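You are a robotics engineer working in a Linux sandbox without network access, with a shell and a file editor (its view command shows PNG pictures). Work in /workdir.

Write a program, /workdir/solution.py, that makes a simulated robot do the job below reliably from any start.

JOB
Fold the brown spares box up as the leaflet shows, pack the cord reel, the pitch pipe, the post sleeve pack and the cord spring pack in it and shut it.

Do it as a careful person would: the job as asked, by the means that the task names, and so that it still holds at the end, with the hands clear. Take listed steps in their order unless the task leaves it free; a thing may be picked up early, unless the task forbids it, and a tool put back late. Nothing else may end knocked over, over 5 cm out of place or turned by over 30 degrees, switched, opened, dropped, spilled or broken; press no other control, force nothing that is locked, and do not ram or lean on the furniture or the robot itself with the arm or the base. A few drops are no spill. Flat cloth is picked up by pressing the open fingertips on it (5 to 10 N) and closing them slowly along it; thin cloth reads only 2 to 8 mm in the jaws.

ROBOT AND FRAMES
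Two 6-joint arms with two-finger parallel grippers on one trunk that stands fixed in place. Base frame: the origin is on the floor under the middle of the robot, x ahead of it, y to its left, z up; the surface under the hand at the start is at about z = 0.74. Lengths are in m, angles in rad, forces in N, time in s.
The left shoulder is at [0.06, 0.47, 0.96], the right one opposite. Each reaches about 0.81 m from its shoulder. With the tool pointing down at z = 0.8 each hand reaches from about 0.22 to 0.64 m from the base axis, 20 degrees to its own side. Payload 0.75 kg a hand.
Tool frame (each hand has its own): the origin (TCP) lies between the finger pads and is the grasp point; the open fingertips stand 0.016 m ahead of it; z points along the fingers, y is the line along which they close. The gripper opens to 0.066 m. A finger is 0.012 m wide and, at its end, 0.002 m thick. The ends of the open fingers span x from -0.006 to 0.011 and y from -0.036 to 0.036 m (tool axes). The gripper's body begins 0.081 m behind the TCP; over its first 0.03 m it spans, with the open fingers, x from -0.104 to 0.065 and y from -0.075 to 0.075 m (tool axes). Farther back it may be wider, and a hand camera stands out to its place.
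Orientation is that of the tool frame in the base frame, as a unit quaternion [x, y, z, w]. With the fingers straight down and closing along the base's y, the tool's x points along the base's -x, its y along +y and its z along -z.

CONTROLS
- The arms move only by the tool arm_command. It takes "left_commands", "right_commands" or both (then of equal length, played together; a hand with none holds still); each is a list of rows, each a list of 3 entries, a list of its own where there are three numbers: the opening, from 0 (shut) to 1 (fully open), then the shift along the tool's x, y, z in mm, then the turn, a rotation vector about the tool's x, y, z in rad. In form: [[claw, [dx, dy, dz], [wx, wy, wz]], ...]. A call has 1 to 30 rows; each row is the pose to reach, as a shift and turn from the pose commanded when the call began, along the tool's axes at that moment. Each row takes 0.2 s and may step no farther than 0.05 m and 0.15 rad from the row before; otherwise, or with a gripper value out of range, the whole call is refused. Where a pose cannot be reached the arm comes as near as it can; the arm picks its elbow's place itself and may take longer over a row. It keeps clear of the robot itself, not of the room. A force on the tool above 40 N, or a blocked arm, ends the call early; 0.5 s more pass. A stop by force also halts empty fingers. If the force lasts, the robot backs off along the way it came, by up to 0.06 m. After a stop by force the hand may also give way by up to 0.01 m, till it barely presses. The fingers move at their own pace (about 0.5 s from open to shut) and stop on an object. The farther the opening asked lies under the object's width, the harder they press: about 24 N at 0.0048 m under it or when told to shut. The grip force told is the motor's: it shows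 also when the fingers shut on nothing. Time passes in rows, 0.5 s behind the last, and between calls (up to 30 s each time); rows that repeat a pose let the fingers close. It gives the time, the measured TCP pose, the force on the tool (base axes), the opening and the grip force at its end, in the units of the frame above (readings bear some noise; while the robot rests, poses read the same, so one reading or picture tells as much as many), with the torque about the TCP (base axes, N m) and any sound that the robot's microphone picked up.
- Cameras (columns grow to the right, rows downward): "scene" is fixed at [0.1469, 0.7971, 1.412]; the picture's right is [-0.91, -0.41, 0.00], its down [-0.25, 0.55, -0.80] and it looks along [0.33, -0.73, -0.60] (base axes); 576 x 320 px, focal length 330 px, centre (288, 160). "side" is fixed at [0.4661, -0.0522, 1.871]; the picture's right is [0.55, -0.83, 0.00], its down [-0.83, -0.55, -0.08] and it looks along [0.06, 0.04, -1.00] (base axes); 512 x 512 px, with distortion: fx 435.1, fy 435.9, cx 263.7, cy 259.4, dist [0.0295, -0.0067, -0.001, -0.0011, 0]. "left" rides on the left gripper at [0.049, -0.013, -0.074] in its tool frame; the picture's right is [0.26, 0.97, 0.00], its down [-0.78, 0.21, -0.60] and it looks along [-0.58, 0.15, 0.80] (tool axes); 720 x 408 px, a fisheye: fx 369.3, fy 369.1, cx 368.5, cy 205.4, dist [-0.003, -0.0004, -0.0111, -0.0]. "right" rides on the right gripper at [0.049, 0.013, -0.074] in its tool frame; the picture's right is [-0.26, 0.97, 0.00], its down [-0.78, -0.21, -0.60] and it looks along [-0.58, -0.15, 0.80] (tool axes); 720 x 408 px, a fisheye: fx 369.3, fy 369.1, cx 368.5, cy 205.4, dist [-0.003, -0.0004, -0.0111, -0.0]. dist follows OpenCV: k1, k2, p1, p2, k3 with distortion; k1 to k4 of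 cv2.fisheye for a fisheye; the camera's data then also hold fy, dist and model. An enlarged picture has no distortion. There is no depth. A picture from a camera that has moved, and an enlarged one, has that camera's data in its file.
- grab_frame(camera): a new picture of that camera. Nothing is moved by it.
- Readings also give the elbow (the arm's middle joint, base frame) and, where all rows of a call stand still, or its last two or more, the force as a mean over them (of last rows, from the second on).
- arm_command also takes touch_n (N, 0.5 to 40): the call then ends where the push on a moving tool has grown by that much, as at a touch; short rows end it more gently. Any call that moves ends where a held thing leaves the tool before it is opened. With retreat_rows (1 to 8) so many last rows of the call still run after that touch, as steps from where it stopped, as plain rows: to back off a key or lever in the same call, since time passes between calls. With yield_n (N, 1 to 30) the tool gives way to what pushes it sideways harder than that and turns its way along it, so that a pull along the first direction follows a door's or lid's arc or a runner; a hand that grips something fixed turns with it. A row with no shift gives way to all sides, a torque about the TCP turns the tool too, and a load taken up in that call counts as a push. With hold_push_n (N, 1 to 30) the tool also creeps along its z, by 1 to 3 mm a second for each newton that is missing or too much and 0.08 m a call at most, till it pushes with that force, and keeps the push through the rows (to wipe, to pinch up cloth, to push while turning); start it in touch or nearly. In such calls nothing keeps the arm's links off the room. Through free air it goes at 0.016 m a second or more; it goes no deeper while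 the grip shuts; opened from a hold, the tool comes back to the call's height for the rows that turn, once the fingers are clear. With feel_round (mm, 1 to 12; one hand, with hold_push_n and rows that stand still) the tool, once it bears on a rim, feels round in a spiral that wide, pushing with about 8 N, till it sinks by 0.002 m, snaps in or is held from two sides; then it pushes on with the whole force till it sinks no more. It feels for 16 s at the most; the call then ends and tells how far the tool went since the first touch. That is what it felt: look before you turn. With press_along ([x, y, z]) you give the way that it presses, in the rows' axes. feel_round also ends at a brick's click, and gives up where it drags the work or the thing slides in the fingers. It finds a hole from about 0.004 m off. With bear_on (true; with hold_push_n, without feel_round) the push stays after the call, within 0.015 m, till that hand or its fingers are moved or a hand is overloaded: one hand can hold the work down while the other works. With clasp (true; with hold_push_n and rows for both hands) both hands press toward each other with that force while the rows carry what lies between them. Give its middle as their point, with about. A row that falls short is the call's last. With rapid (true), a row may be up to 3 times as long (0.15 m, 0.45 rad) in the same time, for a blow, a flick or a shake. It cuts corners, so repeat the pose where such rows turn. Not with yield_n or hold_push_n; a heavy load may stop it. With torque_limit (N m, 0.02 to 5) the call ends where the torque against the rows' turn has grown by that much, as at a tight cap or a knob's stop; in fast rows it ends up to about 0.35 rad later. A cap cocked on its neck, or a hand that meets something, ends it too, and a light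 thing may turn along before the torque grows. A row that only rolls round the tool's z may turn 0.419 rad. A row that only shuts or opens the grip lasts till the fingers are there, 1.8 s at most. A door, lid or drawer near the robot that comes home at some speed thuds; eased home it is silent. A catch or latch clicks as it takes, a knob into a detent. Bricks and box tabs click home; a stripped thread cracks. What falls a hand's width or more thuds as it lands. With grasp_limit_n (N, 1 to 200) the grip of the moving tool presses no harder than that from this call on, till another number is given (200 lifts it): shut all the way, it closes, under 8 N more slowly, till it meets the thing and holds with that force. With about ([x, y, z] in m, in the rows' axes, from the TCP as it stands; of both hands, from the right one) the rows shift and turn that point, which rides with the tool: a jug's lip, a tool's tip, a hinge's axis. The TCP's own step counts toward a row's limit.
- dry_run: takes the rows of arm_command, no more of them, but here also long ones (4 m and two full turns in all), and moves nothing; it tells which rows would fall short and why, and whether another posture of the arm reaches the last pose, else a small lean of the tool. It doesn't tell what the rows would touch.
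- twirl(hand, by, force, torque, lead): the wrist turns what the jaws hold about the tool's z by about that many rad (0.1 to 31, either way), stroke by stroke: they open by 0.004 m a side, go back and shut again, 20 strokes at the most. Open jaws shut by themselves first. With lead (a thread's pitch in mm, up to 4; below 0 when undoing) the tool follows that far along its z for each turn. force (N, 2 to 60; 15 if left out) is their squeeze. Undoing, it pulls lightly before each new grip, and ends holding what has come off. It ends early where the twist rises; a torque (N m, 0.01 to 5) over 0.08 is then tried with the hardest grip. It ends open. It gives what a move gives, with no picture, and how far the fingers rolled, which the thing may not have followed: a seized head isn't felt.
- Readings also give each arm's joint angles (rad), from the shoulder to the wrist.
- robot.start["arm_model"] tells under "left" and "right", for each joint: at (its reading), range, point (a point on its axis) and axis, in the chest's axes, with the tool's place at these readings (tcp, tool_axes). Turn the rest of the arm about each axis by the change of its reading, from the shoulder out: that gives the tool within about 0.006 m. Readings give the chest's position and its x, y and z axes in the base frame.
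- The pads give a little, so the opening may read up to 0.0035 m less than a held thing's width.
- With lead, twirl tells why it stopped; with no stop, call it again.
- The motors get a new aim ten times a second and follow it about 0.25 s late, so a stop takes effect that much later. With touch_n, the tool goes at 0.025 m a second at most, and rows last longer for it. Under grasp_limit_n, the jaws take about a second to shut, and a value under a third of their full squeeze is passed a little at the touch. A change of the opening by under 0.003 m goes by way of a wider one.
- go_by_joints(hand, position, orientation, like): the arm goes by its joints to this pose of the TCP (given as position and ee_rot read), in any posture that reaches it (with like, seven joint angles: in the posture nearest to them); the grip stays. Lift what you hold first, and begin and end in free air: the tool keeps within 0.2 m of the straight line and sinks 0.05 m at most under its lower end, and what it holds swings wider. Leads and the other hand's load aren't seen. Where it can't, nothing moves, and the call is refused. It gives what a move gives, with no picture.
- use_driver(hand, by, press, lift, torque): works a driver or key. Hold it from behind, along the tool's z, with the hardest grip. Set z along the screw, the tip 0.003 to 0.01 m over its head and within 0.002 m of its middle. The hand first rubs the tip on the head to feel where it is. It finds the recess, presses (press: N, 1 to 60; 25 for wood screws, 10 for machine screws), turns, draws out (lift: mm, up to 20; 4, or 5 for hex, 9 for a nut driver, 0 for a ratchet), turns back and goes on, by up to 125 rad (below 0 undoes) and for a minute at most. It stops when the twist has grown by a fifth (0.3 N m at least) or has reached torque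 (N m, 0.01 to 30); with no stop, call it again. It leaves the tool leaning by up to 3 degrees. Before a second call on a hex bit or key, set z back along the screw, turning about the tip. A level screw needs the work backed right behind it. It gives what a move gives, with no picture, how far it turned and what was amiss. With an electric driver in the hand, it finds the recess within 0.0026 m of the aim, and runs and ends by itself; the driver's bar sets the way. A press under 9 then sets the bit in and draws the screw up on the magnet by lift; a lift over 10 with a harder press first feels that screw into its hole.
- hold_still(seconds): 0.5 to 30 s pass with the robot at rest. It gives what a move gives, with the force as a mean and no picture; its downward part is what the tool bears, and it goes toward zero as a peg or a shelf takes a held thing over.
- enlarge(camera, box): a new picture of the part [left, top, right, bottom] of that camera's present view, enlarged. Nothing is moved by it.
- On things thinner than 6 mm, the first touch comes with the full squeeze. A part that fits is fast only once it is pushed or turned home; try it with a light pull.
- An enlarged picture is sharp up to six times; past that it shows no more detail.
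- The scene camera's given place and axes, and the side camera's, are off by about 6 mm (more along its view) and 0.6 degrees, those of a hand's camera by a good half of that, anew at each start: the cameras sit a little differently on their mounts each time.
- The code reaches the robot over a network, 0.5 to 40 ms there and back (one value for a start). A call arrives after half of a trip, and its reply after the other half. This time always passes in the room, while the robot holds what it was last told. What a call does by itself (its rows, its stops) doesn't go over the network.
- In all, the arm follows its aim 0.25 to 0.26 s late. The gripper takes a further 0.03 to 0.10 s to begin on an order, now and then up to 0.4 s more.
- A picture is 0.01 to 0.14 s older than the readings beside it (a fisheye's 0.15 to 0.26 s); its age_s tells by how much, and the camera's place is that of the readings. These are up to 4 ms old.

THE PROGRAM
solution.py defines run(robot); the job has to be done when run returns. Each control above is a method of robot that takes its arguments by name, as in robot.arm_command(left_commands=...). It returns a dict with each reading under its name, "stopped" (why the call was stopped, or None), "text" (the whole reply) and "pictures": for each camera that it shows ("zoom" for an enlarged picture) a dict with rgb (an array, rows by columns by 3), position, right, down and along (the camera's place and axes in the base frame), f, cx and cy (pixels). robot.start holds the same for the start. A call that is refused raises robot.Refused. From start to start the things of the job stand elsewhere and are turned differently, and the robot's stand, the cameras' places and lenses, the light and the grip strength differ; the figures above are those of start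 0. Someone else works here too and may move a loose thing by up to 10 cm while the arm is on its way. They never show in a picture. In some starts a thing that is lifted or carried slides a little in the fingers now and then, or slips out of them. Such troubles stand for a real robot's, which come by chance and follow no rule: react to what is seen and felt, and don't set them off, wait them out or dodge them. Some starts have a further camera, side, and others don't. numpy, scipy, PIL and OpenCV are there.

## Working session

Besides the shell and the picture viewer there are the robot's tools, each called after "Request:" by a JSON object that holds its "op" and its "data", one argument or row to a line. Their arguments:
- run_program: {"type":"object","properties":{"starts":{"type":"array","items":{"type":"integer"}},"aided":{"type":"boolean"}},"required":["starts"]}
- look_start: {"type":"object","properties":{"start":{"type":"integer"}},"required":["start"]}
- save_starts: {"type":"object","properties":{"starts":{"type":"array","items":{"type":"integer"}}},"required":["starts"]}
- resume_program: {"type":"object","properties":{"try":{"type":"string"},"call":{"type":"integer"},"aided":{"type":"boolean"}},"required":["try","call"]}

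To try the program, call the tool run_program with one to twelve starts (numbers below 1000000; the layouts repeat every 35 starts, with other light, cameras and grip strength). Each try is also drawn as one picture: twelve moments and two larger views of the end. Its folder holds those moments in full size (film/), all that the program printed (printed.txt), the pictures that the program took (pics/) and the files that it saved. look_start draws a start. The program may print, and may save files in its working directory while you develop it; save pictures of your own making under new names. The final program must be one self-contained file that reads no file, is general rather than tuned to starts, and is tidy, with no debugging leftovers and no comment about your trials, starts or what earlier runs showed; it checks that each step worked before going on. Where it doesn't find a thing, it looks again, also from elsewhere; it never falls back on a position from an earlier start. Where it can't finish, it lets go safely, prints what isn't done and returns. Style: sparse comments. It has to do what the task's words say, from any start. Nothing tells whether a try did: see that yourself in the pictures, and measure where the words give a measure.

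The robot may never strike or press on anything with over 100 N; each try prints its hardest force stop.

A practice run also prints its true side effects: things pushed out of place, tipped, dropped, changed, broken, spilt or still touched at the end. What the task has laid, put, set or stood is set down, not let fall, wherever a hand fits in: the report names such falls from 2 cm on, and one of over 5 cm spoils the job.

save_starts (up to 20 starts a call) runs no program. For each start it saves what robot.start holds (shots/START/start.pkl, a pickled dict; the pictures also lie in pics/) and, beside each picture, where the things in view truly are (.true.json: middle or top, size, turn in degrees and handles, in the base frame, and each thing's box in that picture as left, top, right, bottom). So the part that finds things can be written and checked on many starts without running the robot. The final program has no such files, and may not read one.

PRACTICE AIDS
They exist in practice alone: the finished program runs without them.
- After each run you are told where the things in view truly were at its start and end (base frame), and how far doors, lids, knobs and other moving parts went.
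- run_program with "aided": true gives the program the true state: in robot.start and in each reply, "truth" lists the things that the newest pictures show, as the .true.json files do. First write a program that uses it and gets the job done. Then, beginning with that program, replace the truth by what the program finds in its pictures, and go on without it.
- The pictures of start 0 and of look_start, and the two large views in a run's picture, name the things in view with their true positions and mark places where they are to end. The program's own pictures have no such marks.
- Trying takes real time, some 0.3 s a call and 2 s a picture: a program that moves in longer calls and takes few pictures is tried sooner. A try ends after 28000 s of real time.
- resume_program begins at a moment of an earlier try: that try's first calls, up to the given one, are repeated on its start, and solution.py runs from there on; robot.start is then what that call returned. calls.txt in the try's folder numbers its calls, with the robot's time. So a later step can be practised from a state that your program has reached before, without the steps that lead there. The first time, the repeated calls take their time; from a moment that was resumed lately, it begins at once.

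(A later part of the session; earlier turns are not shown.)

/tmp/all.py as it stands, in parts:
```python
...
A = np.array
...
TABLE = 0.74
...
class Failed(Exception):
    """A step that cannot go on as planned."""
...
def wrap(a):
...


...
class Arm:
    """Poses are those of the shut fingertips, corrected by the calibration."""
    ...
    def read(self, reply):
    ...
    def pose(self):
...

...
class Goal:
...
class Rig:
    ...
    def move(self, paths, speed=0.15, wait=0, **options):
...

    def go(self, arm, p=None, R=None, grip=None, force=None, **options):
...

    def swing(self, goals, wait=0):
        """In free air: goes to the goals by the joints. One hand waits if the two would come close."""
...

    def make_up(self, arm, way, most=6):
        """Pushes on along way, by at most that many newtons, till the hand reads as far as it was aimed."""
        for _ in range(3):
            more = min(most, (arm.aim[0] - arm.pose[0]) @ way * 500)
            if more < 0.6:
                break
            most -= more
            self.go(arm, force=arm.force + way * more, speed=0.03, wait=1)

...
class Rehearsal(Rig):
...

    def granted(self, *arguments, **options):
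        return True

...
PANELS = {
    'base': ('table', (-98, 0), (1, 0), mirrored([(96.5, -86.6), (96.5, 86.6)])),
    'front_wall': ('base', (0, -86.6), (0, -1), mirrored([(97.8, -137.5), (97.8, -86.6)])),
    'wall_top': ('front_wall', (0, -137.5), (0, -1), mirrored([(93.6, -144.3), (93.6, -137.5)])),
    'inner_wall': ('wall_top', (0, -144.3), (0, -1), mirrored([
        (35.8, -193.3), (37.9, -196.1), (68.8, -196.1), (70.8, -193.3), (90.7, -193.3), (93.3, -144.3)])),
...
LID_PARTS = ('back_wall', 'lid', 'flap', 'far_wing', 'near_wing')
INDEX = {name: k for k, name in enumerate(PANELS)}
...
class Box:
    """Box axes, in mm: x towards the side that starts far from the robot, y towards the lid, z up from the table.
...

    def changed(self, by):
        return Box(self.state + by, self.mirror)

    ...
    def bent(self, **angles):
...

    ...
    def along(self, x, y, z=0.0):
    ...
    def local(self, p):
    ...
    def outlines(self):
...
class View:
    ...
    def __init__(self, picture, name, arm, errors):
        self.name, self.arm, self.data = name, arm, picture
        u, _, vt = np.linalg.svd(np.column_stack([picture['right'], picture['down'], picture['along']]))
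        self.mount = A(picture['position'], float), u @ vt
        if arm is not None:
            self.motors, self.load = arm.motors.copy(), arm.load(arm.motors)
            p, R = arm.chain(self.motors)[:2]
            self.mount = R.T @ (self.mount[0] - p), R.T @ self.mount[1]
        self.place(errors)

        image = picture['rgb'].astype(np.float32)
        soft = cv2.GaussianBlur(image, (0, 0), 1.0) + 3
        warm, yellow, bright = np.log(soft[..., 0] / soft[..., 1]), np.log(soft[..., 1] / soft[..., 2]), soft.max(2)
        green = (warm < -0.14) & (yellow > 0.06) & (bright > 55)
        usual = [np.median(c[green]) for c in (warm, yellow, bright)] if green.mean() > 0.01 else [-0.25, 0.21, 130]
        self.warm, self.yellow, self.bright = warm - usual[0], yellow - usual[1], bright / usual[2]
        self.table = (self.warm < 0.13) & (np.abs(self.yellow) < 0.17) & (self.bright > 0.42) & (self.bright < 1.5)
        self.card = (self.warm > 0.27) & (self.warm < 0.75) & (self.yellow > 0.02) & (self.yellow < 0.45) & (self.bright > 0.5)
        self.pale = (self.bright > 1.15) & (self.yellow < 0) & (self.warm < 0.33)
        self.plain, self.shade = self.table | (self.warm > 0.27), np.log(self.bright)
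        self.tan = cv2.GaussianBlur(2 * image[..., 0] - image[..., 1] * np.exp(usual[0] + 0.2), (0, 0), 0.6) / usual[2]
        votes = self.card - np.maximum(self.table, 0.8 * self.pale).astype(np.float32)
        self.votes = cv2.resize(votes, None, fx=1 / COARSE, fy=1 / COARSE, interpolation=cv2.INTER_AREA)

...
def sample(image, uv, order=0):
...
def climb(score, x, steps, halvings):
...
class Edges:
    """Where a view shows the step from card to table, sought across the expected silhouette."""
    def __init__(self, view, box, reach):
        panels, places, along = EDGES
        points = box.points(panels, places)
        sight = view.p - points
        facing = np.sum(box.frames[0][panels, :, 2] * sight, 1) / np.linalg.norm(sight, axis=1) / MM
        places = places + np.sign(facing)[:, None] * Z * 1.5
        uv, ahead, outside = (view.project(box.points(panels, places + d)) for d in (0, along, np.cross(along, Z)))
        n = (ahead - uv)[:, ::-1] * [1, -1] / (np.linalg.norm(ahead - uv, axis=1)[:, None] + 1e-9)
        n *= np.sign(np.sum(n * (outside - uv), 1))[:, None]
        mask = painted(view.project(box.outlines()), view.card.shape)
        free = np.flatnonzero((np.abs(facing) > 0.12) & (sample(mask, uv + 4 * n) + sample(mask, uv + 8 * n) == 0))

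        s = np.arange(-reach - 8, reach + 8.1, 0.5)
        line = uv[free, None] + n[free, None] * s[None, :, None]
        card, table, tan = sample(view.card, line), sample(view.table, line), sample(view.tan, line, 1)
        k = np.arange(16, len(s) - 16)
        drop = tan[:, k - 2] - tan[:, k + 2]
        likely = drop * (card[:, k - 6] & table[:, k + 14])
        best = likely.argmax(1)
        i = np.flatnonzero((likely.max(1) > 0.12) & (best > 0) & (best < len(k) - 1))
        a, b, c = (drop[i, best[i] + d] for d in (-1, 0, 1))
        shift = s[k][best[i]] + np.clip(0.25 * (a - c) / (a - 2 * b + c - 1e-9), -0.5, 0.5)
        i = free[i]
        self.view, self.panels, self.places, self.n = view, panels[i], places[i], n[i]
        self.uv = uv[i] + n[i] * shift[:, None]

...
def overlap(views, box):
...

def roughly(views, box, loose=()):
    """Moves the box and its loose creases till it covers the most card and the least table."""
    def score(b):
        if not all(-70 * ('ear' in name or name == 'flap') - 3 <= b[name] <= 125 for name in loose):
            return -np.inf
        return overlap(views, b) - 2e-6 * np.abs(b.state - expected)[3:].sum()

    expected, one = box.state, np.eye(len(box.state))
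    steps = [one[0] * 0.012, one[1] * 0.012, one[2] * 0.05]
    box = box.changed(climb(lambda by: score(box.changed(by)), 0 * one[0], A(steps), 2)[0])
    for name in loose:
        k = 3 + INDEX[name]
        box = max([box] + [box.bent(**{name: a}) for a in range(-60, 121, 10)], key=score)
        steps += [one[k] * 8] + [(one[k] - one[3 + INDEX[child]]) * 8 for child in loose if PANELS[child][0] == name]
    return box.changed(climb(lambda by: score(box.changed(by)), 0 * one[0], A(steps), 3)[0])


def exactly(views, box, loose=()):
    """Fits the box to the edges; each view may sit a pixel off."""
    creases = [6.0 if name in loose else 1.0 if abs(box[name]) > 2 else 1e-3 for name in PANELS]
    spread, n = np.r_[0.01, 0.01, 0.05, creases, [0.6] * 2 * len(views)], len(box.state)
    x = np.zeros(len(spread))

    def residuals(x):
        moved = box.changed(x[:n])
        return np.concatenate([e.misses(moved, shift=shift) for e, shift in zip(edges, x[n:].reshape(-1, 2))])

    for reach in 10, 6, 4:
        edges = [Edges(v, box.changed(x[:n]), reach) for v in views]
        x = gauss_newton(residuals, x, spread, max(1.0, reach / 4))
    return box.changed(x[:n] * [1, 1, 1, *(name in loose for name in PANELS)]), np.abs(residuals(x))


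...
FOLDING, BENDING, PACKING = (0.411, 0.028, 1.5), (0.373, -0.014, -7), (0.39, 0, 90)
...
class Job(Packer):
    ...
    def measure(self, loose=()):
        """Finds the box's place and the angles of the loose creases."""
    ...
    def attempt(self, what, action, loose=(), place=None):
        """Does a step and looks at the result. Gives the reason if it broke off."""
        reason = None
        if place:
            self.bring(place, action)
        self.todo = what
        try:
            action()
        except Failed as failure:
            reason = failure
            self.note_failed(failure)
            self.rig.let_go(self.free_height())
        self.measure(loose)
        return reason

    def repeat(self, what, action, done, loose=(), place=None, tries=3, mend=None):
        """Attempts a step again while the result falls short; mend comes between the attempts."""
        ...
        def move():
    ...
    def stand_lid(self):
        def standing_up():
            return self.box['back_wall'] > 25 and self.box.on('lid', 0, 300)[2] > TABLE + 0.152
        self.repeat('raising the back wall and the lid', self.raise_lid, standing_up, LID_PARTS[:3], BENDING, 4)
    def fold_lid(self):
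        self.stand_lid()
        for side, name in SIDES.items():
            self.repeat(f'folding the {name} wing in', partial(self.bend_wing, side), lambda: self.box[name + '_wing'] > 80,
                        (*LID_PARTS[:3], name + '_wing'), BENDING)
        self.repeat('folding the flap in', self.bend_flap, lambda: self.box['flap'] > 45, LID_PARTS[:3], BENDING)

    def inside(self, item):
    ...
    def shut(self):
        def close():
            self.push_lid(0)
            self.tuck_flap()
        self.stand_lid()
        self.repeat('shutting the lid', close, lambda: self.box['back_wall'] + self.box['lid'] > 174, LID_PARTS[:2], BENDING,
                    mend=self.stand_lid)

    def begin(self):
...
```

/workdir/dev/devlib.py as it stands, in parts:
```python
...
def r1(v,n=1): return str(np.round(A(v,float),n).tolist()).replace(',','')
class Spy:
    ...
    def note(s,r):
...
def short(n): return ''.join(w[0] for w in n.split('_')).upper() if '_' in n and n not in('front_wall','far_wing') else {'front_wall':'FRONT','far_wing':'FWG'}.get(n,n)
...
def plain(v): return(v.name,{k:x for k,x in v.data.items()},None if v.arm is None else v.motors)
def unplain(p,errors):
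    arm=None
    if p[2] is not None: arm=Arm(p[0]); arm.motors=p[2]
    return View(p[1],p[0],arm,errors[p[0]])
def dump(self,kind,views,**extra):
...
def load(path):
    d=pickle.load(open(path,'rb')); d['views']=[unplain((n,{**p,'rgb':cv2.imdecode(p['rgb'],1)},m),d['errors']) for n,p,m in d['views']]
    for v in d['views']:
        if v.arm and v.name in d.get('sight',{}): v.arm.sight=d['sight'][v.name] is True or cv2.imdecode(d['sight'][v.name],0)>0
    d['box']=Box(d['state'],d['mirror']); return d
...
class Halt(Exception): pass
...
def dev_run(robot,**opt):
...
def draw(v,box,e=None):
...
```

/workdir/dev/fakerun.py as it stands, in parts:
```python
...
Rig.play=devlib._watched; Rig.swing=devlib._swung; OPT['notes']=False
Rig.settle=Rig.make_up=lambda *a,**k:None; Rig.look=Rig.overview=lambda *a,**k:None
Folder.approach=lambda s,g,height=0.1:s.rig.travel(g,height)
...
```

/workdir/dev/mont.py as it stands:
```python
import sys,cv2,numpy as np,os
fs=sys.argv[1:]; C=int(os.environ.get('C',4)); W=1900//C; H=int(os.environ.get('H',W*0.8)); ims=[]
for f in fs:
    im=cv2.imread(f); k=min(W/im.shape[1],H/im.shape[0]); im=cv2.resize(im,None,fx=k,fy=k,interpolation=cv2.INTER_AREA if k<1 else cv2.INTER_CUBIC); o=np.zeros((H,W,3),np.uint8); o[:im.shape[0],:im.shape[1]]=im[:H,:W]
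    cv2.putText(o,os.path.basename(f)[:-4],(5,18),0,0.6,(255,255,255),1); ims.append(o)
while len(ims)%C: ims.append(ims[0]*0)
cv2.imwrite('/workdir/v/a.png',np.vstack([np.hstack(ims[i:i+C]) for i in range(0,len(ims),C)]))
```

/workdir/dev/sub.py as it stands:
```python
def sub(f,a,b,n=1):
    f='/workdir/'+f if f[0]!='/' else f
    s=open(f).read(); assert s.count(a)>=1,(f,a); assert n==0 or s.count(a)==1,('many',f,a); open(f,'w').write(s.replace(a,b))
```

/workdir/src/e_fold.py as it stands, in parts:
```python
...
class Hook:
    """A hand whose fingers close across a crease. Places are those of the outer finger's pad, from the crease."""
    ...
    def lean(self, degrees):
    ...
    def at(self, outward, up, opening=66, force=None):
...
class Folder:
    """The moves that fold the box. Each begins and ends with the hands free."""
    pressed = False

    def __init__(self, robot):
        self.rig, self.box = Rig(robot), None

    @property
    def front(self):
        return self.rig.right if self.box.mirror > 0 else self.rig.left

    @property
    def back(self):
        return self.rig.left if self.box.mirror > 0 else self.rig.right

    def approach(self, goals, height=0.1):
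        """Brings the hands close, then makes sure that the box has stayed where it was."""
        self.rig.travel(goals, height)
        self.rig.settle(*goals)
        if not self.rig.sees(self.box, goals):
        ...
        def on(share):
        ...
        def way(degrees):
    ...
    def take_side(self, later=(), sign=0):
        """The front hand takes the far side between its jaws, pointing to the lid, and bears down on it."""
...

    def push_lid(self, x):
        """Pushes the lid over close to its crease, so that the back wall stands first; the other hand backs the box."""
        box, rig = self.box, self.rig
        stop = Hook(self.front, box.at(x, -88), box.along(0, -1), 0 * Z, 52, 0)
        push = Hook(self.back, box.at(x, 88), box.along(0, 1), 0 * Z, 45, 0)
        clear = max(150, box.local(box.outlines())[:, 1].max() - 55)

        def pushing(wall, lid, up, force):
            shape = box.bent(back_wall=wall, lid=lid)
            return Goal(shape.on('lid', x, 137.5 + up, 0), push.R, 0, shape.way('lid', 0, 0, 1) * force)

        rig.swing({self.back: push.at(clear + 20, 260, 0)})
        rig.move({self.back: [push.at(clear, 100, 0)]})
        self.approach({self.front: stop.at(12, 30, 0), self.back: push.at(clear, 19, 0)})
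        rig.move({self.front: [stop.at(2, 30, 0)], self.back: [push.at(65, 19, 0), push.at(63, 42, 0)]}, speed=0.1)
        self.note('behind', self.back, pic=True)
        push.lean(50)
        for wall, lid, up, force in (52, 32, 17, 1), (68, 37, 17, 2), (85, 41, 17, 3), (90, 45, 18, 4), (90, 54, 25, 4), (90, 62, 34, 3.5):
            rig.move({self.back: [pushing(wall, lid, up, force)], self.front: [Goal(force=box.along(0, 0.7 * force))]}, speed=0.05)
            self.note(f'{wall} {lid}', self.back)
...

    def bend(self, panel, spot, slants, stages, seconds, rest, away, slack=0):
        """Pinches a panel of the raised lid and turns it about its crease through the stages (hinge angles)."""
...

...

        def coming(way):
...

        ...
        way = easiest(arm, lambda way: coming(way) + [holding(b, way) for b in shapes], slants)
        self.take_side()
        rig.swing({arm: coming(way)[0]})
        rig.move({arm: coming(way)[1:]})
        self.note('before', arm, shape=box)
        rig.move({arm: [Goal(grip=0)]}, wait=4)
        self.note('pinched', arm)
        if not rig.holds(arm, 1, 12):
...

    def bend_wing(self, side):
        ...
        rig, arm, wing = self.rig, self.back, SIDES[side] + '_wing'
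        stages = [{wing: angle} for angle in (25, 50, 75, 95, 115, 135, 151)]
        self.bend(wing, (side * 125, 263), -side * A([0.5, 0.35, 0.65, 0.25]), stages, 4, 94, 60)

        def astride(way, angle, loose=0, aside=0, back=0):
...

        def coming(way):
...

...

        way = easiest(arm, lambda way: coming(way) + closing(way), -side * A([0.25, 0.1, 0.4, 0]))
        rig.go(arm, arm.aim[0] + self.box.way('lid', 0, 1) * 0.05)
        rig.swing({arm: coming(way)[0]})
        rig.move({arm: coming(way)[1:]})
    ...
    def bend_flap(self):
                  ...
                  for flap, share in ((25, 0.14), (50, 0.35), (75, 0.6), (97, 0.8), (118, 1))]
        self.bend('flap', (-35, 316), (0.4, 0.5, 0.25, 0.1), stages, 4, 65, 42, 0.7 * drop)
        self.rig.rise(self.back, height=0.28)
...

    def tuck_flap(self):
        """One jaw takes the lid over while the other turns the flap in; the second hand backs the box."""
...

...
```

```bash
cd /workdir
grep -h "\] 90 54\|\] 90 62\|\] caught\|\] 70 106\|\] deep\|\] pressed" runs/07[5678]_start{18,10,6,7}/log.txt 2>/dev/null | grep -v "pressed.*w 0.0" | cut -c1-110
cat > /tmp/ev.py <<'EOF'
import sys; sys.path.insert(0,'/workdir/dev')
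from devlib import *
E=[]
for f in sorted(glob.glob('/workdir/runs/0[78][0-9]_*/fit_*.pk')):
    if int(f.split('/')[3][:3])<75: continue
    d=pickle.load(open(f,'rb'))
    if not any(k in d['todo'] for k in('wing','flap','lid')): continue
    d=load(f); V=d['views']; b=Box(d['before'],d['mirror']); loose=list(d['loose']); T=d['old']
    if 'shut' in d['todo']: loose=LID_PARTS[:3]
    loose=[*loose,*(w for w in LID_PARTS[3:] if b[w]>45 and w not in loose)]
    b,m=exactly(V,roughly(V,b,loose),loose); e=b.pose-d['true']; e[2]=wrap(e[2])
    err=[b[n]-T[n] if n in loose and n in d['angles'] else np.nan for n in LID_PARTS]; tot=b['lid']+b['back_wall']-T['lid']-T['back_wall']
    E.append(err+[tot])
    if '-v' in sys.argv or np.nanmax(np.abs(err))>7: print(f[14:],d['todo'][:14],r1(e*[1000,1000,57.3]),' '.join(f'{short(n)}={b[n]:.0f}({T[n]:.0f})' for n in loose))
E=A(E); print(len(E),'mean',np.nanmean(E,0).round(1),'rms',np.sqrt(np.nanmean(E**2,0)).round(1))
EOF
python3 /tmp/ev.py
```

```text
    [566] 90 54: p [1.0 72.0 62.0] err [0.8 4.5 -5.9] F [-5.0 11.0 6.0] w 0.0 N 26 BW=90 lid=51 flap=62 d[3.8 
    [568] 90 62: p [1.0 63.0 62.0] err [1.4 6.2 -7.5] F [-3.0 11.0 5.0] w 0.0 N 25 BW=91 lid=64 flap=62 d[3.8 
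    [575] caught: p [-1.0 -65.0 102.0] err [-0.7 -1.0 -1.0] F [0.0 1.0 5.0] w 37.1 N 1 lid=68 d[3.8 0.6 -1.0]
    [581] 70 106: p [1.0 -50.0 97.0] err [1.2 0.9 1.6] F [-7.0 -12.0 2.0] w 37.8 N 2 BW=85 lid=73 FBE=89 flap=
    [586] deep: p [0.0 -55.0 70.0] err [0.3 1.5 0.3] F [10.0 4.0 -1.0] w 37.4 N 2 BW=87 lid=83 FBE=89 flap=105
    [596] pressed: p [-1.0 -62.0 51.0] err [-0.5 -0.6 -3.3] F [-5.0 -6.0 2.0] w 37.0 N 0 lid=94 FBE=89 flap=86
    [591] 90 54: p [3.0 72.0 62.0] err [2.8 4.3 -6.4] F [-5.0 13.0 6.0] w 0.0 N 25 
    [592] 90 62: p [4.0 62.0 64.0] err [3.5 4.4 -5.4] F [-3.0 12.0 6.0] w 0.0 N 24 
    [596] caught: p [-2.0 -65.0 103.0] err [-2.1 -0.6 0.2] F [0.0 1.0 3.0] w 37.2 N 0 
    [599] 70 106: p [-1.0 -50.0 97.0] err [-0.6 0.5 1.6] F [-5.0 -11.0 3.0] w 37.7 N 2 
    [604] deep: p [-0.0 -55.0 71.0] err [-0.3 1.7 1.3] F [6.0 0.0 -3.0] w 37.7 N 2 
    [609] pressed: p [0.0 -62.0 55.0] err [0.1 0.1 0.5] F [-3.0 -5.0 1.0] w 36.9 N 0 
    [465] 90 54: p [55.0 82.0 60.0] err [5.0 14.3 -8.4] F [-9.0 15.0 5.0] w 0.0 N 26 
    [466] 90 62: p [60.0 78.0 60.0] err [9.8 20.7 -9.2] F [-8.0 19.0 6.0] w 0.0 N 26 
    [699] 90 54: p [3.0 76.0 61.0] err [2.8 8.9 -6.9] F [-4.0 15.0 6.0] w 0.0 N 26 
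    [700] 90 62: p [4.0 64.0 65.0] err [4.0 6.9 -4.6] F [-3.0 11.0 5.0] w 0.0 N 26 
    [703] caught: p [-3.0 -66.0 98.0] err [-2.9 -1.7 -4.8] F [2.0 2.0 4.0] w 37.0 N 0 
    [706] 70 106: p [1.0 -50.0 94.0] err [0.7 0.8 -0.9] F [-9.0 -15.0 2.0] w 38.0 N 3 
    [708] deep: p [0.0 -56.0 70.0] err [0.4 0.6 -0.2] F [9.0 2.0 -1.0] w 37.6 N 2 
    [713] pressed: p [1.0 -60.0 54.0] err [1.4 1.5 -0.2] F [-5.0 -5.0 1.0] w 37.0 N 0 
    [363] 90 54: p [54.0 81.0 59.0] err [4.4 14.0 -9.6] F [-10.0 14.0 4.0] w 0.0 N 18 
    [364] 90 62: p [61.0 78.0 60.0] err [11.1 20.6 -10.0] F [-11.0 19.0 5.0] w 0.0 N 17 
    [611] 90 54: p [-0.0 74.0 62.0] err [-0.2 6.4 -5.9] F [-4.0 13.0 5.0] w 0.0 N 16 
    [612] 90 62: p [-0.0 63.0 65.0] err [-0.4 5.5 -5.0] F [-4.0 10.0 6.0] w 0.0 N 17 
    [618] caught: p [-2.0 -65.0 105.0] err [-1.7 -1.0 1.7] F [2.0 1.0 5.0] w 37.0 N 0 
    [621] 70 106: p [-0.0 -49.0 97.0] err [-0.3 1.3 1.4] F [-8.0 -13.0 2.0] w 37.9 N 3 
    [623] deep: p [-1.0 -55.0 69.0] err [-0.6 1.4 -1.0] F [9.0 4.0 -2.0] w 37.9 N 2 
    [630] pressed: p [1.0 -63.0 54.0] err [0.9 -1.5 -0.9] F [-2.0 -3.0 2.0] w 37.0 N 0 
075_start18/fit_0604.pk shutting the l [-1.8 5.4 0.5] BW=86(88) lid=95(94) flap=68(86) FWG=96(91) NW=83(91)
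077_start10/fit_0464.pk folding the fl [-6.0 -1.1 -0.1] BW=37(35) lid=21(24) flap=71(61) FWG=88(90) NW=88(91)
077_start2/fit_0490.pk folding the ne [-6.1 0.1 -0.0] BW=38(37) lid=11(13) flap=-4(-5) NW=98(86) FWG=88(90)
077_start2/fit_0529.pk folding the fl [-6.3 -0.6 -0.1] BW=29(29) lid=14(14) flap=73(61) FWG=89(90) NW=93(86)
077_start2/fit_0686.pk shutting the l [-6.0 0.5 0.1] BW=14(31) lid=22(23) flap=98(63) FWG=89(90) NW=96(86)
077_start2/fit_0744.pk shutting the l [-5.3 0.7 0.1] BW=2(2) lid=12(9) flap=80(68) FWG=90(90) NW=87(86)
078_start2/fit_0485.pk folding the ne [-6.1 0.3 0.1] BW=42(40) lid=16(18) flap=-12(-13) NW=97(89) FWG=89(90)
078_start2/fit_0683.pk shutting the l [-3.7 0.2 -0.1] BW=31(45) lid=47(24) flap=28(64) FWG=92(90) NW=82(82)
078_start7/fit_0448.pk folding the ne [1.4 -4.8 0.3] BW=45(41) lid=24(28) flap=0(1) NW=98(90) FWG=91(90)
078_start7/fit_0470.pk folding the fl [0.6 -4.8 0.1] BW=40(38) lid=23(25) flap=63(62) FWG=90(90) NW=98(90)
081_start1/fit_0453.pk folding the ne [-3.3 -1.3 0.1] BW=34(31) lid=22(25) flap=1(-1) NW=100(91) FWG=90(91)
081_start1/fit_0482.pk folding the fl [-3.4 -0.8 -0.2] BW=29(26) lid=16(19) flap=64(64) FWG=89(91) NW=100(91)
084_start2/fit_0708.pk raising the ba [-6.3 -0.5 -0.3] BW=47(44) lid=12(17) flap=52(52) FWG=80(82) NW=90(81)
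084_start2/fit_0767.pk shutting the l [-5.6 0.2 -0.1] BW=15(49) lid=56(19) flap=31(52) FWG=78(82) NW=80(81)
086_start2/fit_0522.pk folding the ne [-9.5 -11.6 -0.3] BW=39(13) lid=-1(25) flap=29(-12) NW=98(85) FWG=107(96)
47 mean [-3.6 -0.7  1.9 -0.6  4.4 -1.2] rms [ 6.4  7.8 11.9  2.6  6.8  5.6]
```

```bash
cd /workdir && cat > /tmp/e.py <<'EOF'
import sys; sys.path.insert(0,'/workdir/dev')
from sub import sub
f='/workdir/src/d_view.py'
s=open(f).read()
a=s.index('def roughly'); b=s.index('def exactly')
s=s[:a]+'''def roughly(views, box, loose=()):
    """Moves the box and its loose creases till it covers the most card and the least table."""
    def score(b):
        if not all(-70 * ('ear' in name or name == 'flap') - 3 <= b[name] <= 125 - 33 * (name == 'back_wall') for name in loose):
            return -np.inf
        return overlap(views, b) - 2e-6 * np.abs(b.state - expected)[3:].sum()

    def improved(b, steps, halvings):
        return b.changed(climb(lambda by: score(b.changed(by)), 0 * one[0], A(steps), halvings)[0])

    def settled(b):
        b = improved(b, steps[:3], 2)
        for name in loose:
            b = max([b] + [b.bent(**{name: a}) for a in range(-60, 121, 10)], key=score)
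        return improved(b, steps, 3)

    expected, one = box.state, np.eye(len(box.state))
    steps = [one[0] * 0.012, one[1] * 0.012, one[2] * 0.05]
    for name in loose:
        k = 3 + INDEX[name]
        steps += [one[k] * 8] + [(one[k] - one[3 + INDEX[child]]) * 8 for child in loose if PANELS[child][0] == name]
    best = settled(box)
    if 'lid' in loose:
        shapes = [best.bent(back_wall=wall, lid=lid, flap=box['flap']) for wall, lid in product(range(0, 91, 18), range(5, 96, 15))]
        shapes = sorted((improved(b, steps[:2], 1) for b in shapes), key=score)[-3:]
        best = max([best] + [settled(improved(b, steps, 1)) for b in shapes], key=score)
    return best


'''+s[b:]
open(f,'w').write(s)
EOF
python3 /tmp/e.py; cat src/*.py > /tmp/all.py; time python3 /tmp/ev.py
```

```text
077_start2/fit_0490.pk folding the ne [-6.1 0.1 -0.0] BW=38(37) lid=11(13) flap=-4(-5) NW=98(86) FWG=88(90)
077_start2/fit_0686.pk shutting the l [-5.9 0.9 0.0] BW=14(31) lid=22(23) flap=76(63) FWG=88(90) NW=93(86)
077_start2/fit_0708.pk shutting the l [-5.8 -1.1 -0.3] BW=3(31) lid=6(8) flap=63(62) FWG=88(90) NW=95(86)
077_start2/fit_0744.pk shutting the l [-5.2 0.8 0.1] BW=2(2) lid=12(9) flap=79(68) FWG=90(90) NW=85(86)
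078_start2/fit_0683.pk shutting the l [-4.0 0.5 -0.2] BW=31(45) lid=42(24) flap=61(64) FWG=88(90) NW=82(82)
078_start7/fit_0448.pk folding the ne [1.4 -4.6 0.3] BW=45(41) lid=25(28) flap=0(1) NW=98(90) FWG=91(90)
078_start7/fit_0470.pk folding the fl [0.7 -3.8 0.1] BW=40(38) lid=22(25) flap=64(62) FWG=90(90) NW=99(90)
081_start1/fit_0453.pk folding the ne [-3.3 -1.3 0.1] BW=34(31) lid=22(25) flap=1(-1) NW=100(91) FWG=90(91)
081_start1/fit_0482.pk folding the fl [-3.4 -0.8 -0.2] BW=29(26) lid=16(19) flap=64(64) FWG=89(91) NW=100(91)
084_start2/fit_0708.pk raising the ba [-6.3 -0.5 -0.3] BW=47(44) lid=12(17) flap=52(52) FWG=80(82) NW=90(81)
084_start2/fit_0767.pk shutting the l [-5.2 0.9 0.0] BW=44(49) lid=21(19) flap=32(52) FWG=80(82) NW=80(81)
086_start2/fit_0522.pk folding the ne [-6.1 0.0 -0.1] BW=17(13) lid=21(25) flap=-1(-12) NW=95(85) FWG=94(96)
47 mean [-3.6 -1.2  1.8 -1.2  4.8 -1.5] rms [6.5 3.6 5.4 1.5 6.4 5.5]
real	3m37.211s
user	3m35.916s
sys	0m0.681s
```

```bash
cd /workdir && cat > /tmp/t.py <<'EOF'
import sys; sys.path.insert(0,'/workdir/dev')
from devlib import *
k=0
for f in ['/workdir/runs/078_start2/fit_0683.pk','/workdir/runs/084_start2/fit_0767.pk']:
    d=load(f); V=d['views']; b=Box(d['before'],d['mirror']); loose=LID_PARTS[:3]
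    t=time.time(); b=roughly(V,b,loose); print(time.time()-t,d['angles']); b,m=exactly(V,b,loose)
    print(overlap(V,b),overlap(V,b.bent(**{n:d['old'][n] for n in loose})))
    for v in V:
        cv2.imwrite(f'/tmp/w{k}.png',draw(v,b,Edges(v,b,6))); k+=1
EOF
python3 /tmp/t.py; C=3 python3 dev/mont.py /tmp/w[0-5].png
```

```text
2.278242349624634 {'inner_wall': 91.0, 'wall_top': 88.2, 'front_wall': 89.4, 'near_front_ear': 89.6, 'lid': 23.8, 'far_wing': 90.0, 'back_wall': 45.3, 'flap': 64.1, 'far_front_ear': 89.6, 'near_wing': 82.4}
0.01011074036321364 0.01020275870670265
2.8252274990081787 {'inner_wall': 91.1, 'wall_top': 88.1, 'front_wall': 89.4, 'near_front_ear': 89.6, 'lid': 19.4, 'far_wing': 81.6, 'flap': 52.3, 'far_front_ear': 89.6, 'near_side': 90.1, 'near_wing': 80.9}
0.010809800242982809 0.009938627090851113
```

View /workdir/v/a.png

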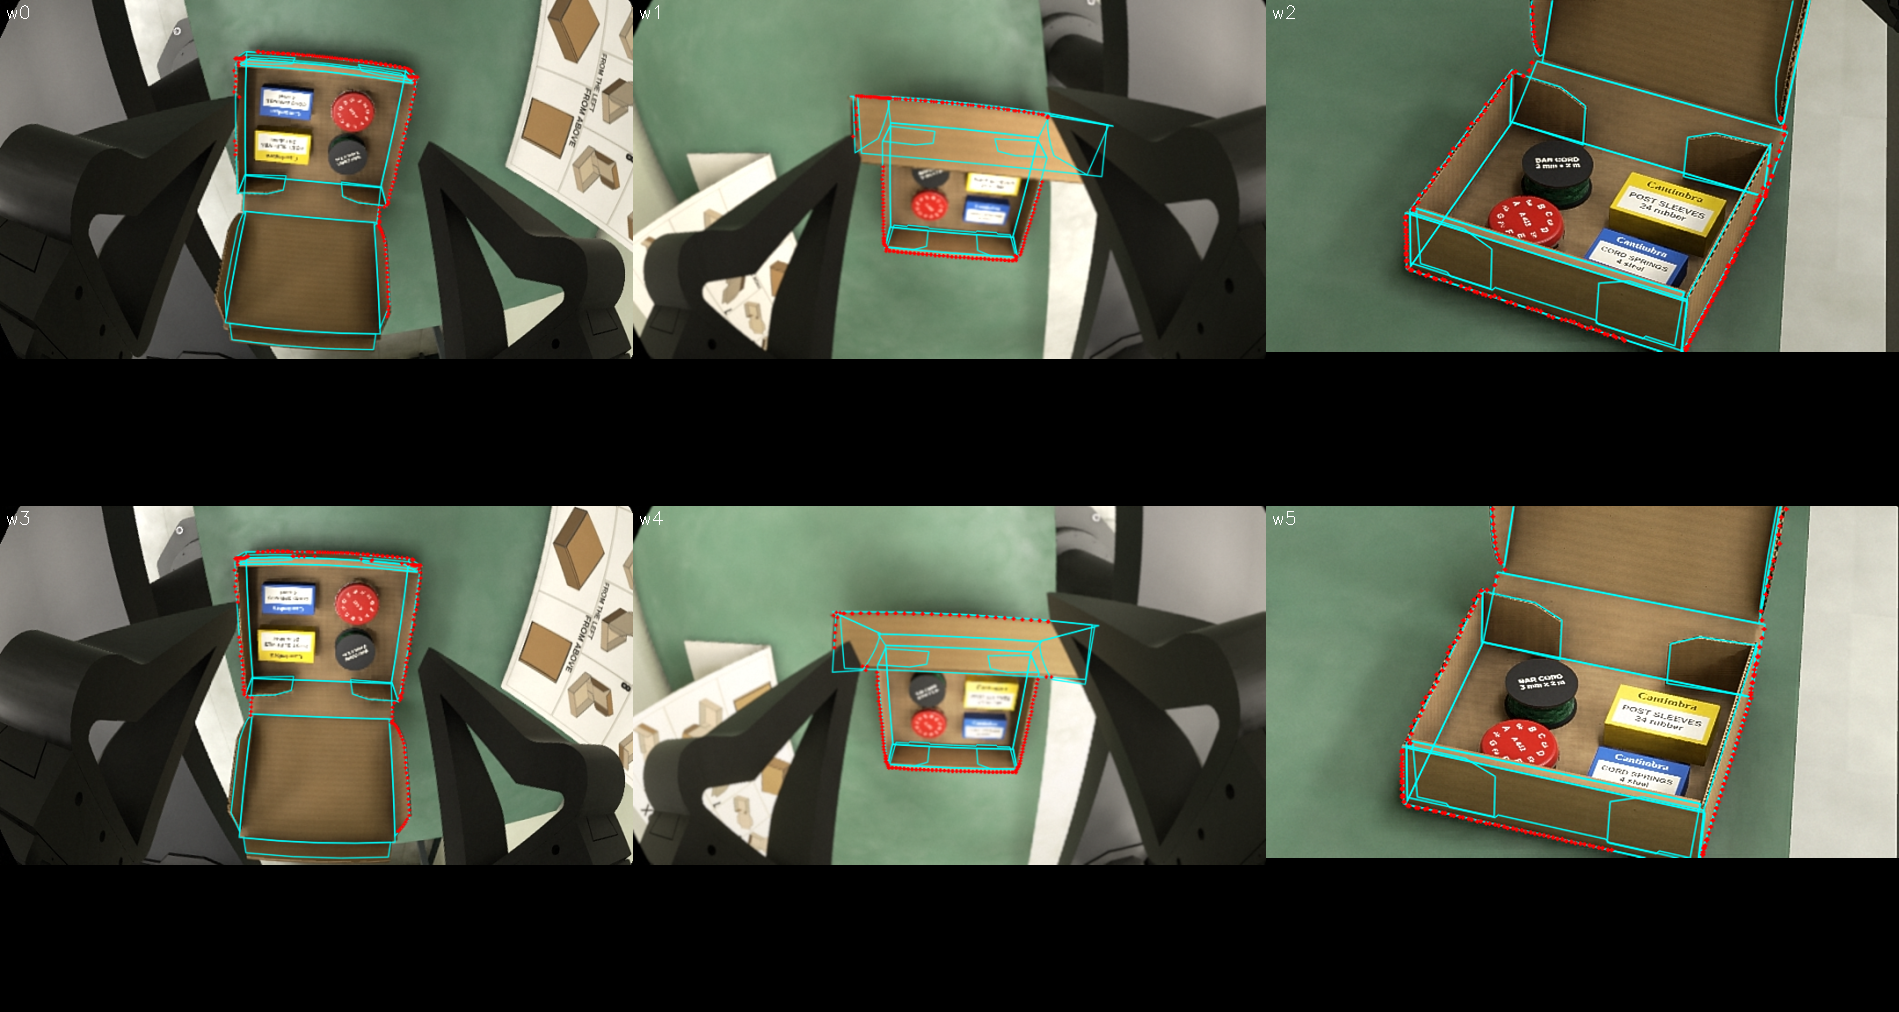

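```bash
cd /workdir && cat > /tmp/e.py <<'EOF'
import sys; sys.path.insert(0,'/workdir/dev')
from sub import sub
f='/workdir/src/d_view.py'
sub(f,"    if 'lid' in loose:\n","    if 'lid' in loose and max(abs(best[name] - box[name]) for name in LID_PARTS[:2]) > 12:\n")
sub(f,"""        votes = self.card - np""","""        self.hue = cv2.GaussianBlur(image[..., 0] - image[..., 2] * np.exp(usual[0] + usual[1]), (0, 0), 0.6) * 2 / usual[2]
        self.grey = (self.warm < 0.33) & (self.yellow < 0.02) & (arm.sight if arm else False)
        votes = self.card - np""")
sub(f,"""        k = np.arange(16, len(s) - 16)
""","""        wing = np.isin(panels[free], [INDEX[name] for name in LID_PARTS[3:]]) & (table.mean(1) < 0.15)
        table[wing], tan[wing] = sample(view.grey, line[wing]), sample(view.hue, line[wing], 1)
        k = np.arange(16, len(s) - 16)
""")
sub('/workdir/dev/devlib.py',"""def unplain(p,errors):
    arm=None
    if p[2] is not None: arm=Arm(p[0]); arm.motors=p[2]
""","""def unplain(p,errors,sight={}):
    arm=None
    if p[2] is not None:
        arm=Arm(p[0]); arm.motors=p[2]; m=sight.get(p[0],True); arm.sight=m is True or cv2.imdecode(m,0)>0
""")
sub('/workdir/dev/devlib.py',"m),d['errors']) for n,p,m","m),d['errors'],d.get('sight',{})) for n,p,m")
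EOF
python3 /tmp/e.py; cat src/*.py > /tmp/all.py; time python3 /tmp/ev.py
```

```text
077_start10/fit_0464.pk folding the fl [-6.0 -1.2 -0.1] BW=37(35) lid=21(24) flap=71(61) FWG=87(90) NW=88(91)
077_start2/fit_0529.pk folding the fl [-6.5 -0.6 -0.2] BW=29(29) lid=14(14) flap=72(61) FWG=89(90) NW=83(86)
077_start2/fit_0686.pk shutting the l [-6.4 0.5 -0.1] BW=14(31) lid=22(23) flap=96(63) FWG=88(90) NW=84(86)
077_start2/fit_0744.pk shutting the l [-5.1 0.9 0.1] BW=2(2) lid=11(9) flap=75(68) FWG=89(90) NW=83(86)
078_start2/fit_0683.pk shutting the l [-4.0 0.5 -0.1] BW=31(45) lid=41(24) flap=61(64) FWG=88(90) NW=76(82)
081_start1/fit_0482.pk folding the fl [-3.4 -0.8 -0.2] BW=29(26) lid=16(19) flap=64(64) FWG=89(91) NW=100(91)
084_start2/fit_0767.pk shutting the l [-5.2 1.2 0.0] BW=45(49) lid=19(19) flap=31(52) FWG=80(82) NW=78(81)
086_start2/fit_0522.pk folding the ne [-9.6 -11.6 -0.3] BW=39(13) lid=-1(25) flap=29(-12) NW=98(85) FWG=107(96)
47 mean [-3.6 -1.8  3.1 -0.8 -1.1 -1.5] rms [6.4 5.2 9.7 2.5 4.2 5.5]
real	1m44.129s
user	1m41.924s
sys	0m1.942s
```

```bash
cd /workdir && cat > /tmp/e.py <<'EOF'
import sys; sys.path.insert(0,'/workdir/dev')
from sub import sub
f='/workdir/src/d_view.py'
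sub(f,"    if 'lid' in loose and max(abs(best[name] - box[name]) for name in LID_PARTS[:2]) > 12:\n","    if 'lid' in loose:\n")
f='/workdir/src/e_fold.py'
sub(f,"""        self.take_side()
        rig.swing({arm: coming(way)[0]})
        rig.move({arm: coming(way)[1:]})
        self.note('before', arm, shape=box)""","""        rig.swing({arm: coming(way)[0]})
        rig.move({arm: coming(way)[1:]})
        self.note('before', arm, shape=box)""")
sub(f,"""        stages = [{wing: angle} for angle in (25, 50, 75, 95, 115, 135, 151)]
        self.bend(wing, (side * 125, 263), -side * A([0.5, 0.35, 0.65, 0.25]), stages, 4, 94, 60)
""","""        self.take_side()
        if self.box[wing] < 72:
            stages = [{wing: angle} for angle in (25, 50, 75, 95, 115, 135, 151)]
            self.bend(wing, (side * 125, 263), -side * A([0.5, 0.35, 0.65, 0.25]), stages, 4, 94, 60)
            rig.go(arm, arm.aim[0] + self.box.way('lid', 0, 1) * 0.05)
""")
sub(f,"""        rig.go(arm, arm.aim[0] + self.box.way('lid', 0, 1) * 0.05)
        rig.swing({arm: coming""","""        rig.swing({arm: coming""")
sub(f,"""        self.bend('flap', (-35""","""        self.take_side()
        self.bend('flap', (-35""")
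s=open(f).read()
a=s.index('    def push_lid'); b=s.index('    def bend(self')
t='''    def push_lid(self):
        """Pushes the lid over close to its crease, so that the back wall stands first; the other hand backs the box."""
        box, rig, arm = self.box, self.rig, self.back
        stop = Hook(self.front, box.at(0, -88), box.along(0, -1), 0 * Z, 52, 0)
        push = Hook(arm, box.at(0, 88), box.along(0, 1), 0 * Z, 45, 0)
        clear = max(150, box.local(box.outlines())[:, 1].max() - 55)

        def pushing(wall, lid, up, force):
            shape = box.bent(back_wall=wall, lid=lid)
            return Goal(shape.on('lid', 0, 137.5 + up, 0), push.R, 0, shape.way('lid', 0, 0, 1) * force)

        rig.swing({arm: push.at(clear + 20, 260, 0)})
        rig.move({arm: [push.at(clear, 100, 0)]})
        self.approach({self.front: stop.at(12, 30, 0), arm: push.at(clear, 19, 0)})
        rig.move({self.front: [stop.at(2, 30, 0)], arm: [push.at(65, 19, 0), push.at(63, 42, 0)]}, speed=0.1)
        self.note('behind', arm, pic=True)
        push.lean(50)
        stages = (52, 32, 17, 1), (68, 37, 17, 2), (85, 41, 17, 3), (90, 45, 18, 4), (90, 54, 25, 4), (90, 62, 34, 3.5)
        rig.move({arm: [pushing(*stage) for stage in stages], self.front: [Goal(force=box.along(0, 0.7 * s[3])) for s in stages]},
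                 speed=0.04, wait=2)
        self.note('pushed', arm)
        if rig.lag(arm, box.along(0, -1)) > 0.0095:
            rig.move({arm: [pushing(68, 37, 17, 0), push.at(63, 42, 0), push.at(65, 19, 0), push.at(clear, 19, 0)]}, speed=0.08)
            raise Failed('the lid does not go down between the sides')
        self.box = box.bent(back_wall=90, lid=62)

'''
s=s[:a]+s[b:]
k=s.index('    def tuck_flap')
s=s[:k]+t+s[k:]
open(f,'w').write(s)
f='/workdir/src/b_arm.py'
sub(f,"""    def make_up(self, arm, way, most=6):""","""    def lag(self, arm, way):
        return (arm.aim[0] - arm.pose[0]) @ way

    def make_up(self, arm, way, most=6):""")
sub(f,"min(most, (arm.aim[0] - arm.pose[0]) @ way * 500)","min(most, self.lag(arm, way) * 500)")
sub(f,"""    def granted(self""","""    def lag(self, arm, way):
        return 0

    def granted(self""")
f='/workdir/src/c_box.py'
sub(f,"""    def changed(self, by):""","""    @property
    def lid_turn(self):
        return self['back_wall'] + self['lid']

    def changed(self, by):""")
f='/workdir/src/g_job.py'
sub(f,"""        self.measure(loose)
        return reason
""","""        expected = self.box.lid_turn
        self.measure(loose)
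        if abs(self.box.lid_turn - expected) > 25:
            self.measure(loose)
        return reason
""")
sub(f,"""self.box['back_wall'] > 25 and self.box.on('lid', 0, 300)[2] > TABLE + 0.152""","""self.box['back_wall'] > 25 and (self.box.on('lid', 0, 300)[2] > TABLE + 0.152 or self.box.lid_turn > 90)""")
sub(f,"""            self.repeat(f'folding the {name} wing in', partial(self.bend_wing, side), lambda: self.box[name + '_wing'] > 80,
                        (*LID_PARTS[:3], name + '_wing'), BENDING)
        self.repeat('folding the flap in', self.bend_flap, lambda: self.box['flap'] > 45, LID_PARTS[:3], BENDING)
""","""            wing, step = name + '_wing', (f'folding the {name} wing in', partial(self.bend_wing, side))
            self.repeat(*step, lambda: self.box[wing] > 75, LID_PARTS, BENDING)
            if self.box[wing] < 88:
                self.attempt(*step, LID_PARTS, BENDING)
        self.repeat('folding the flap in', self.bend_flap, lambda: self.box['flap'] > 45, LID_PARTS, BENDING)
""")
sub(f,"""            self.push_lid(0)
            self.tuck_flap()
        self.stand_lid()
        self.repeat('shutting the lid', close, lambda: self.box['back_wall'] + self.box['lid'] > 174, LID_PARTS[:2], BENDING,
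                    mend=self.stand_lid)
""","""            self.push_lid()
            self.tuck_flap()

        def mend():
            if self.box.lid_turn < 130:
                self.fold_lid()

        self.stand_lid()
        self.repeat('shutting the lid', close, lambda: self.box.lid_turn > 174, LID_PARTS, BENDING, 4, mend)
""")
EOF
python3 /tmp/e.py; cat src/*.py > /tmp/all.py; sed -i "s/^Rig.settle=Rig.make_up=/Rig.lag=lambda *a:0; Rig.settle=Rig.make_up=/" dev/fakerun.py; time ./fk.sh 2 10 | cut -c1-170 | tail -42; cat > solution.py <<'EOF'
import sys; sys.path.insert(0,'/workdir/dev')
from devlib import *
def first(job):
    job.fold_lid(); raise Halt()
def run(robot): dev_run(robot,trust=False,pics=True,notes=True,first=first)
EOF
```

```text
[152] t=300 pressing the tabs home | handsS=62 plat=164 -foot=-511 q4=99 box=48 hands=96
[167] t=327 folding the far back ear in | handsS=42 plat=154 -foot=-554 q4=64 box=60 hands=41
[180] t=366 folding the near back ear in | handsS=66 plat=64 -foot=-445 q4=44 box=57 hands=41
[193] t=404 raising the back wall and the lid | handsS=72 plat=116 -foot=-533 q4=45 box=49 hands=62
[220] t=458 moving the box into reach | handsS=77 plat=224 -foot=-533 q4=87 box=51 hands=163
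[231] t=479 folding the far wing in | handsS=77 plat=165 -foot=-534 q4=64 box=38 hands=126
[258] t=545 folding the near wing in | handsS=77 plat=54 -foot=-509 q4=51 box=21 hands=147
[285] t=611 folding the flap in | handsS=77 plat=77 -foot=-509 q4=42 box=51 hands=114
[304] t=650 moving the box into reach | handsS=75 plat=66 -foot=-508 q4=33 box=51 hands=127
[313] t=668 packing the cord reel | cord reel [0.44 0.45] -> [0.42 0.04] lean 0 tilt 0 turn -20 | handsS=68 plat=93 -foot=-452 q4=67 box=75 hands=86
[326] t=692 packing the pitch pipe | pitch pipe [0.6 0.41] -> [0.36 0.04] lean 0 tilt 0 turn -20 | handsS=72 plat=78 -foot=-613 q4=88 box=89 hands=75
[339] t=716 packing the post sleeve pack | post sleeve pack [0.56 -0.34] -> [0.42 -0.05] lean 0 tilt 0 turn 57 | handsS=61 plat=118 -foot=-612 q4=89 box=71 hands=94
[351] t=737 packing the cord spring pack | cord spring pack [0.59 -0.43] -> [0.36 -0.05] lean 0 tilt 0 turn 53 | handsS=67 plat=108 -foot=-637 q4=88 box=109 hands=79
[364] t=758 moving the box into reach | handsS=48 plat=66 -foot=-508 q4=33 box=51 hands=151
[373] t=777 shutting the lid | handsS=42 plat=89 -foot=-468 q4=57 box=48 hands=85
[396] t=826 END
start 10 | handsS=90 plat=89 -foot=-447 q4=47 box=99
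[12] t=34 setting the cord spring pack aside | cord spring pack [0.44 -0.39] -> [0.44 -0.45] lean 0 tilt 0 turn -8 | hands=144 plat=148 -foot=-472 q4=66 box=110 handsS=16
[24] t=49 moving the box into reach | handsS=62 plat=39 -foot=-481 q4=26 box=97 hands=105
[43] t=88 lifting the far side | handsS=53 plat=150 -foot=-599 q4=27 box=85 hands=99
[56] t=110 lifting the near side | handsS=44 plat=18 -foot=-395 q4=45 box=91 hands=45
[69] t=133 folding the far side up | handsS=44 plat=127 -foot=-584 q4=53 box=43 hands=39
[78] t=156 folding the near side up | handsS=56 plat=19 -foot=-493 q4=63 box=52 hands=45
[87] t=179 folding the far front ear in | handsS=50 plat=158 -foot=-537 q4=59 box=60 hands=50
[97] t=204 folding the near front ear in | handsS=45 plat=55 -foot=-458 q4=38 box=57 hands=75
[109] t=237 rolling the front wall over | handsS=25 plat=216 -foot=-545 q4=70 box=49 hands=29
[128] t=271 pressing the tabs home | handsS=62 plat=164 -foot=-511 q4=99 box=48 hands=96
[143] t=298 folding the far back ear in | handsS=42 plat=154 -foot=-554 q4=64 box=60 hands=41
[156] t=337 folding the near back ear in | handsS=66 plat=64 -foot=-445 q4=44 box=57 hands=41
[169] t=375 raising the back wall and the lid | handsS=72 plat=116 -foot=-533 q4=45 box=49 hands=62
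[196] t=429 moving the box into reach | handsS=77 plat=224 -foot=-533 q4=87 box=51 hands=163
[207] t=450 folding the far wing in | handsS=77 plat=165 -foot=-534 q4=64 box=38 hands=126
[234] t=516 folding the near wing in | handsS=77 plat=54 -foot=-509 q4=51 box=21 hands=147
[261] t=582 folding the flap in | handsS=77 plat=77 -foot=-509 q4=42 box=51 hands=114
[280] t=621 moving the box into reach | handsS=75 plat=66 -foot=-508 q4=33 box=51 hands=127
[289] t=639 packing the cord reel | cord reel [0.54 0.49] -> [0.42 0.04] lean 0 tilt 0 turn -40 | handsS=68 plat=93 -foot=-519 q4=83 box=74 hands=86
[302] t=663 packing the pitch pipe | pitch pipe [0.27 0.45] -> [0.36 0.04] lean 0 tilt 0 turn -20 | handsS=72 plat=17 -foot=-381 q4=33 box=86 hands=75
[314] t=687 packing the post sleeve pack | post sleeve pack [0.28 -0.28] -> [0.42 -0.05] lean 0 tilt 0 turn 19 | handsS=61 plat=25 -foot=-449 q4=49 box=71 hands=94
[326] t=706 packing the cord spring pack | cord spring pack [0.44 -0.45] -> [0.36 -0.05] lean 0 tilt 0 turn 40 | handsS=67 plat=108 -foot=-472 q4=66 box=109 hands=79
[338] t=726 moving the box into reach | handsS=48 plat=66 -foot=-508 q4=33 box=51 hands=151
[347] t=745 shutting the lid | handsS=42 plat=89 -foot=-468 q4=57 box=48 hands=85
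[370] t=794 END
real	0m52.102s
user	0m52.121s
sys	0m0.154s
```

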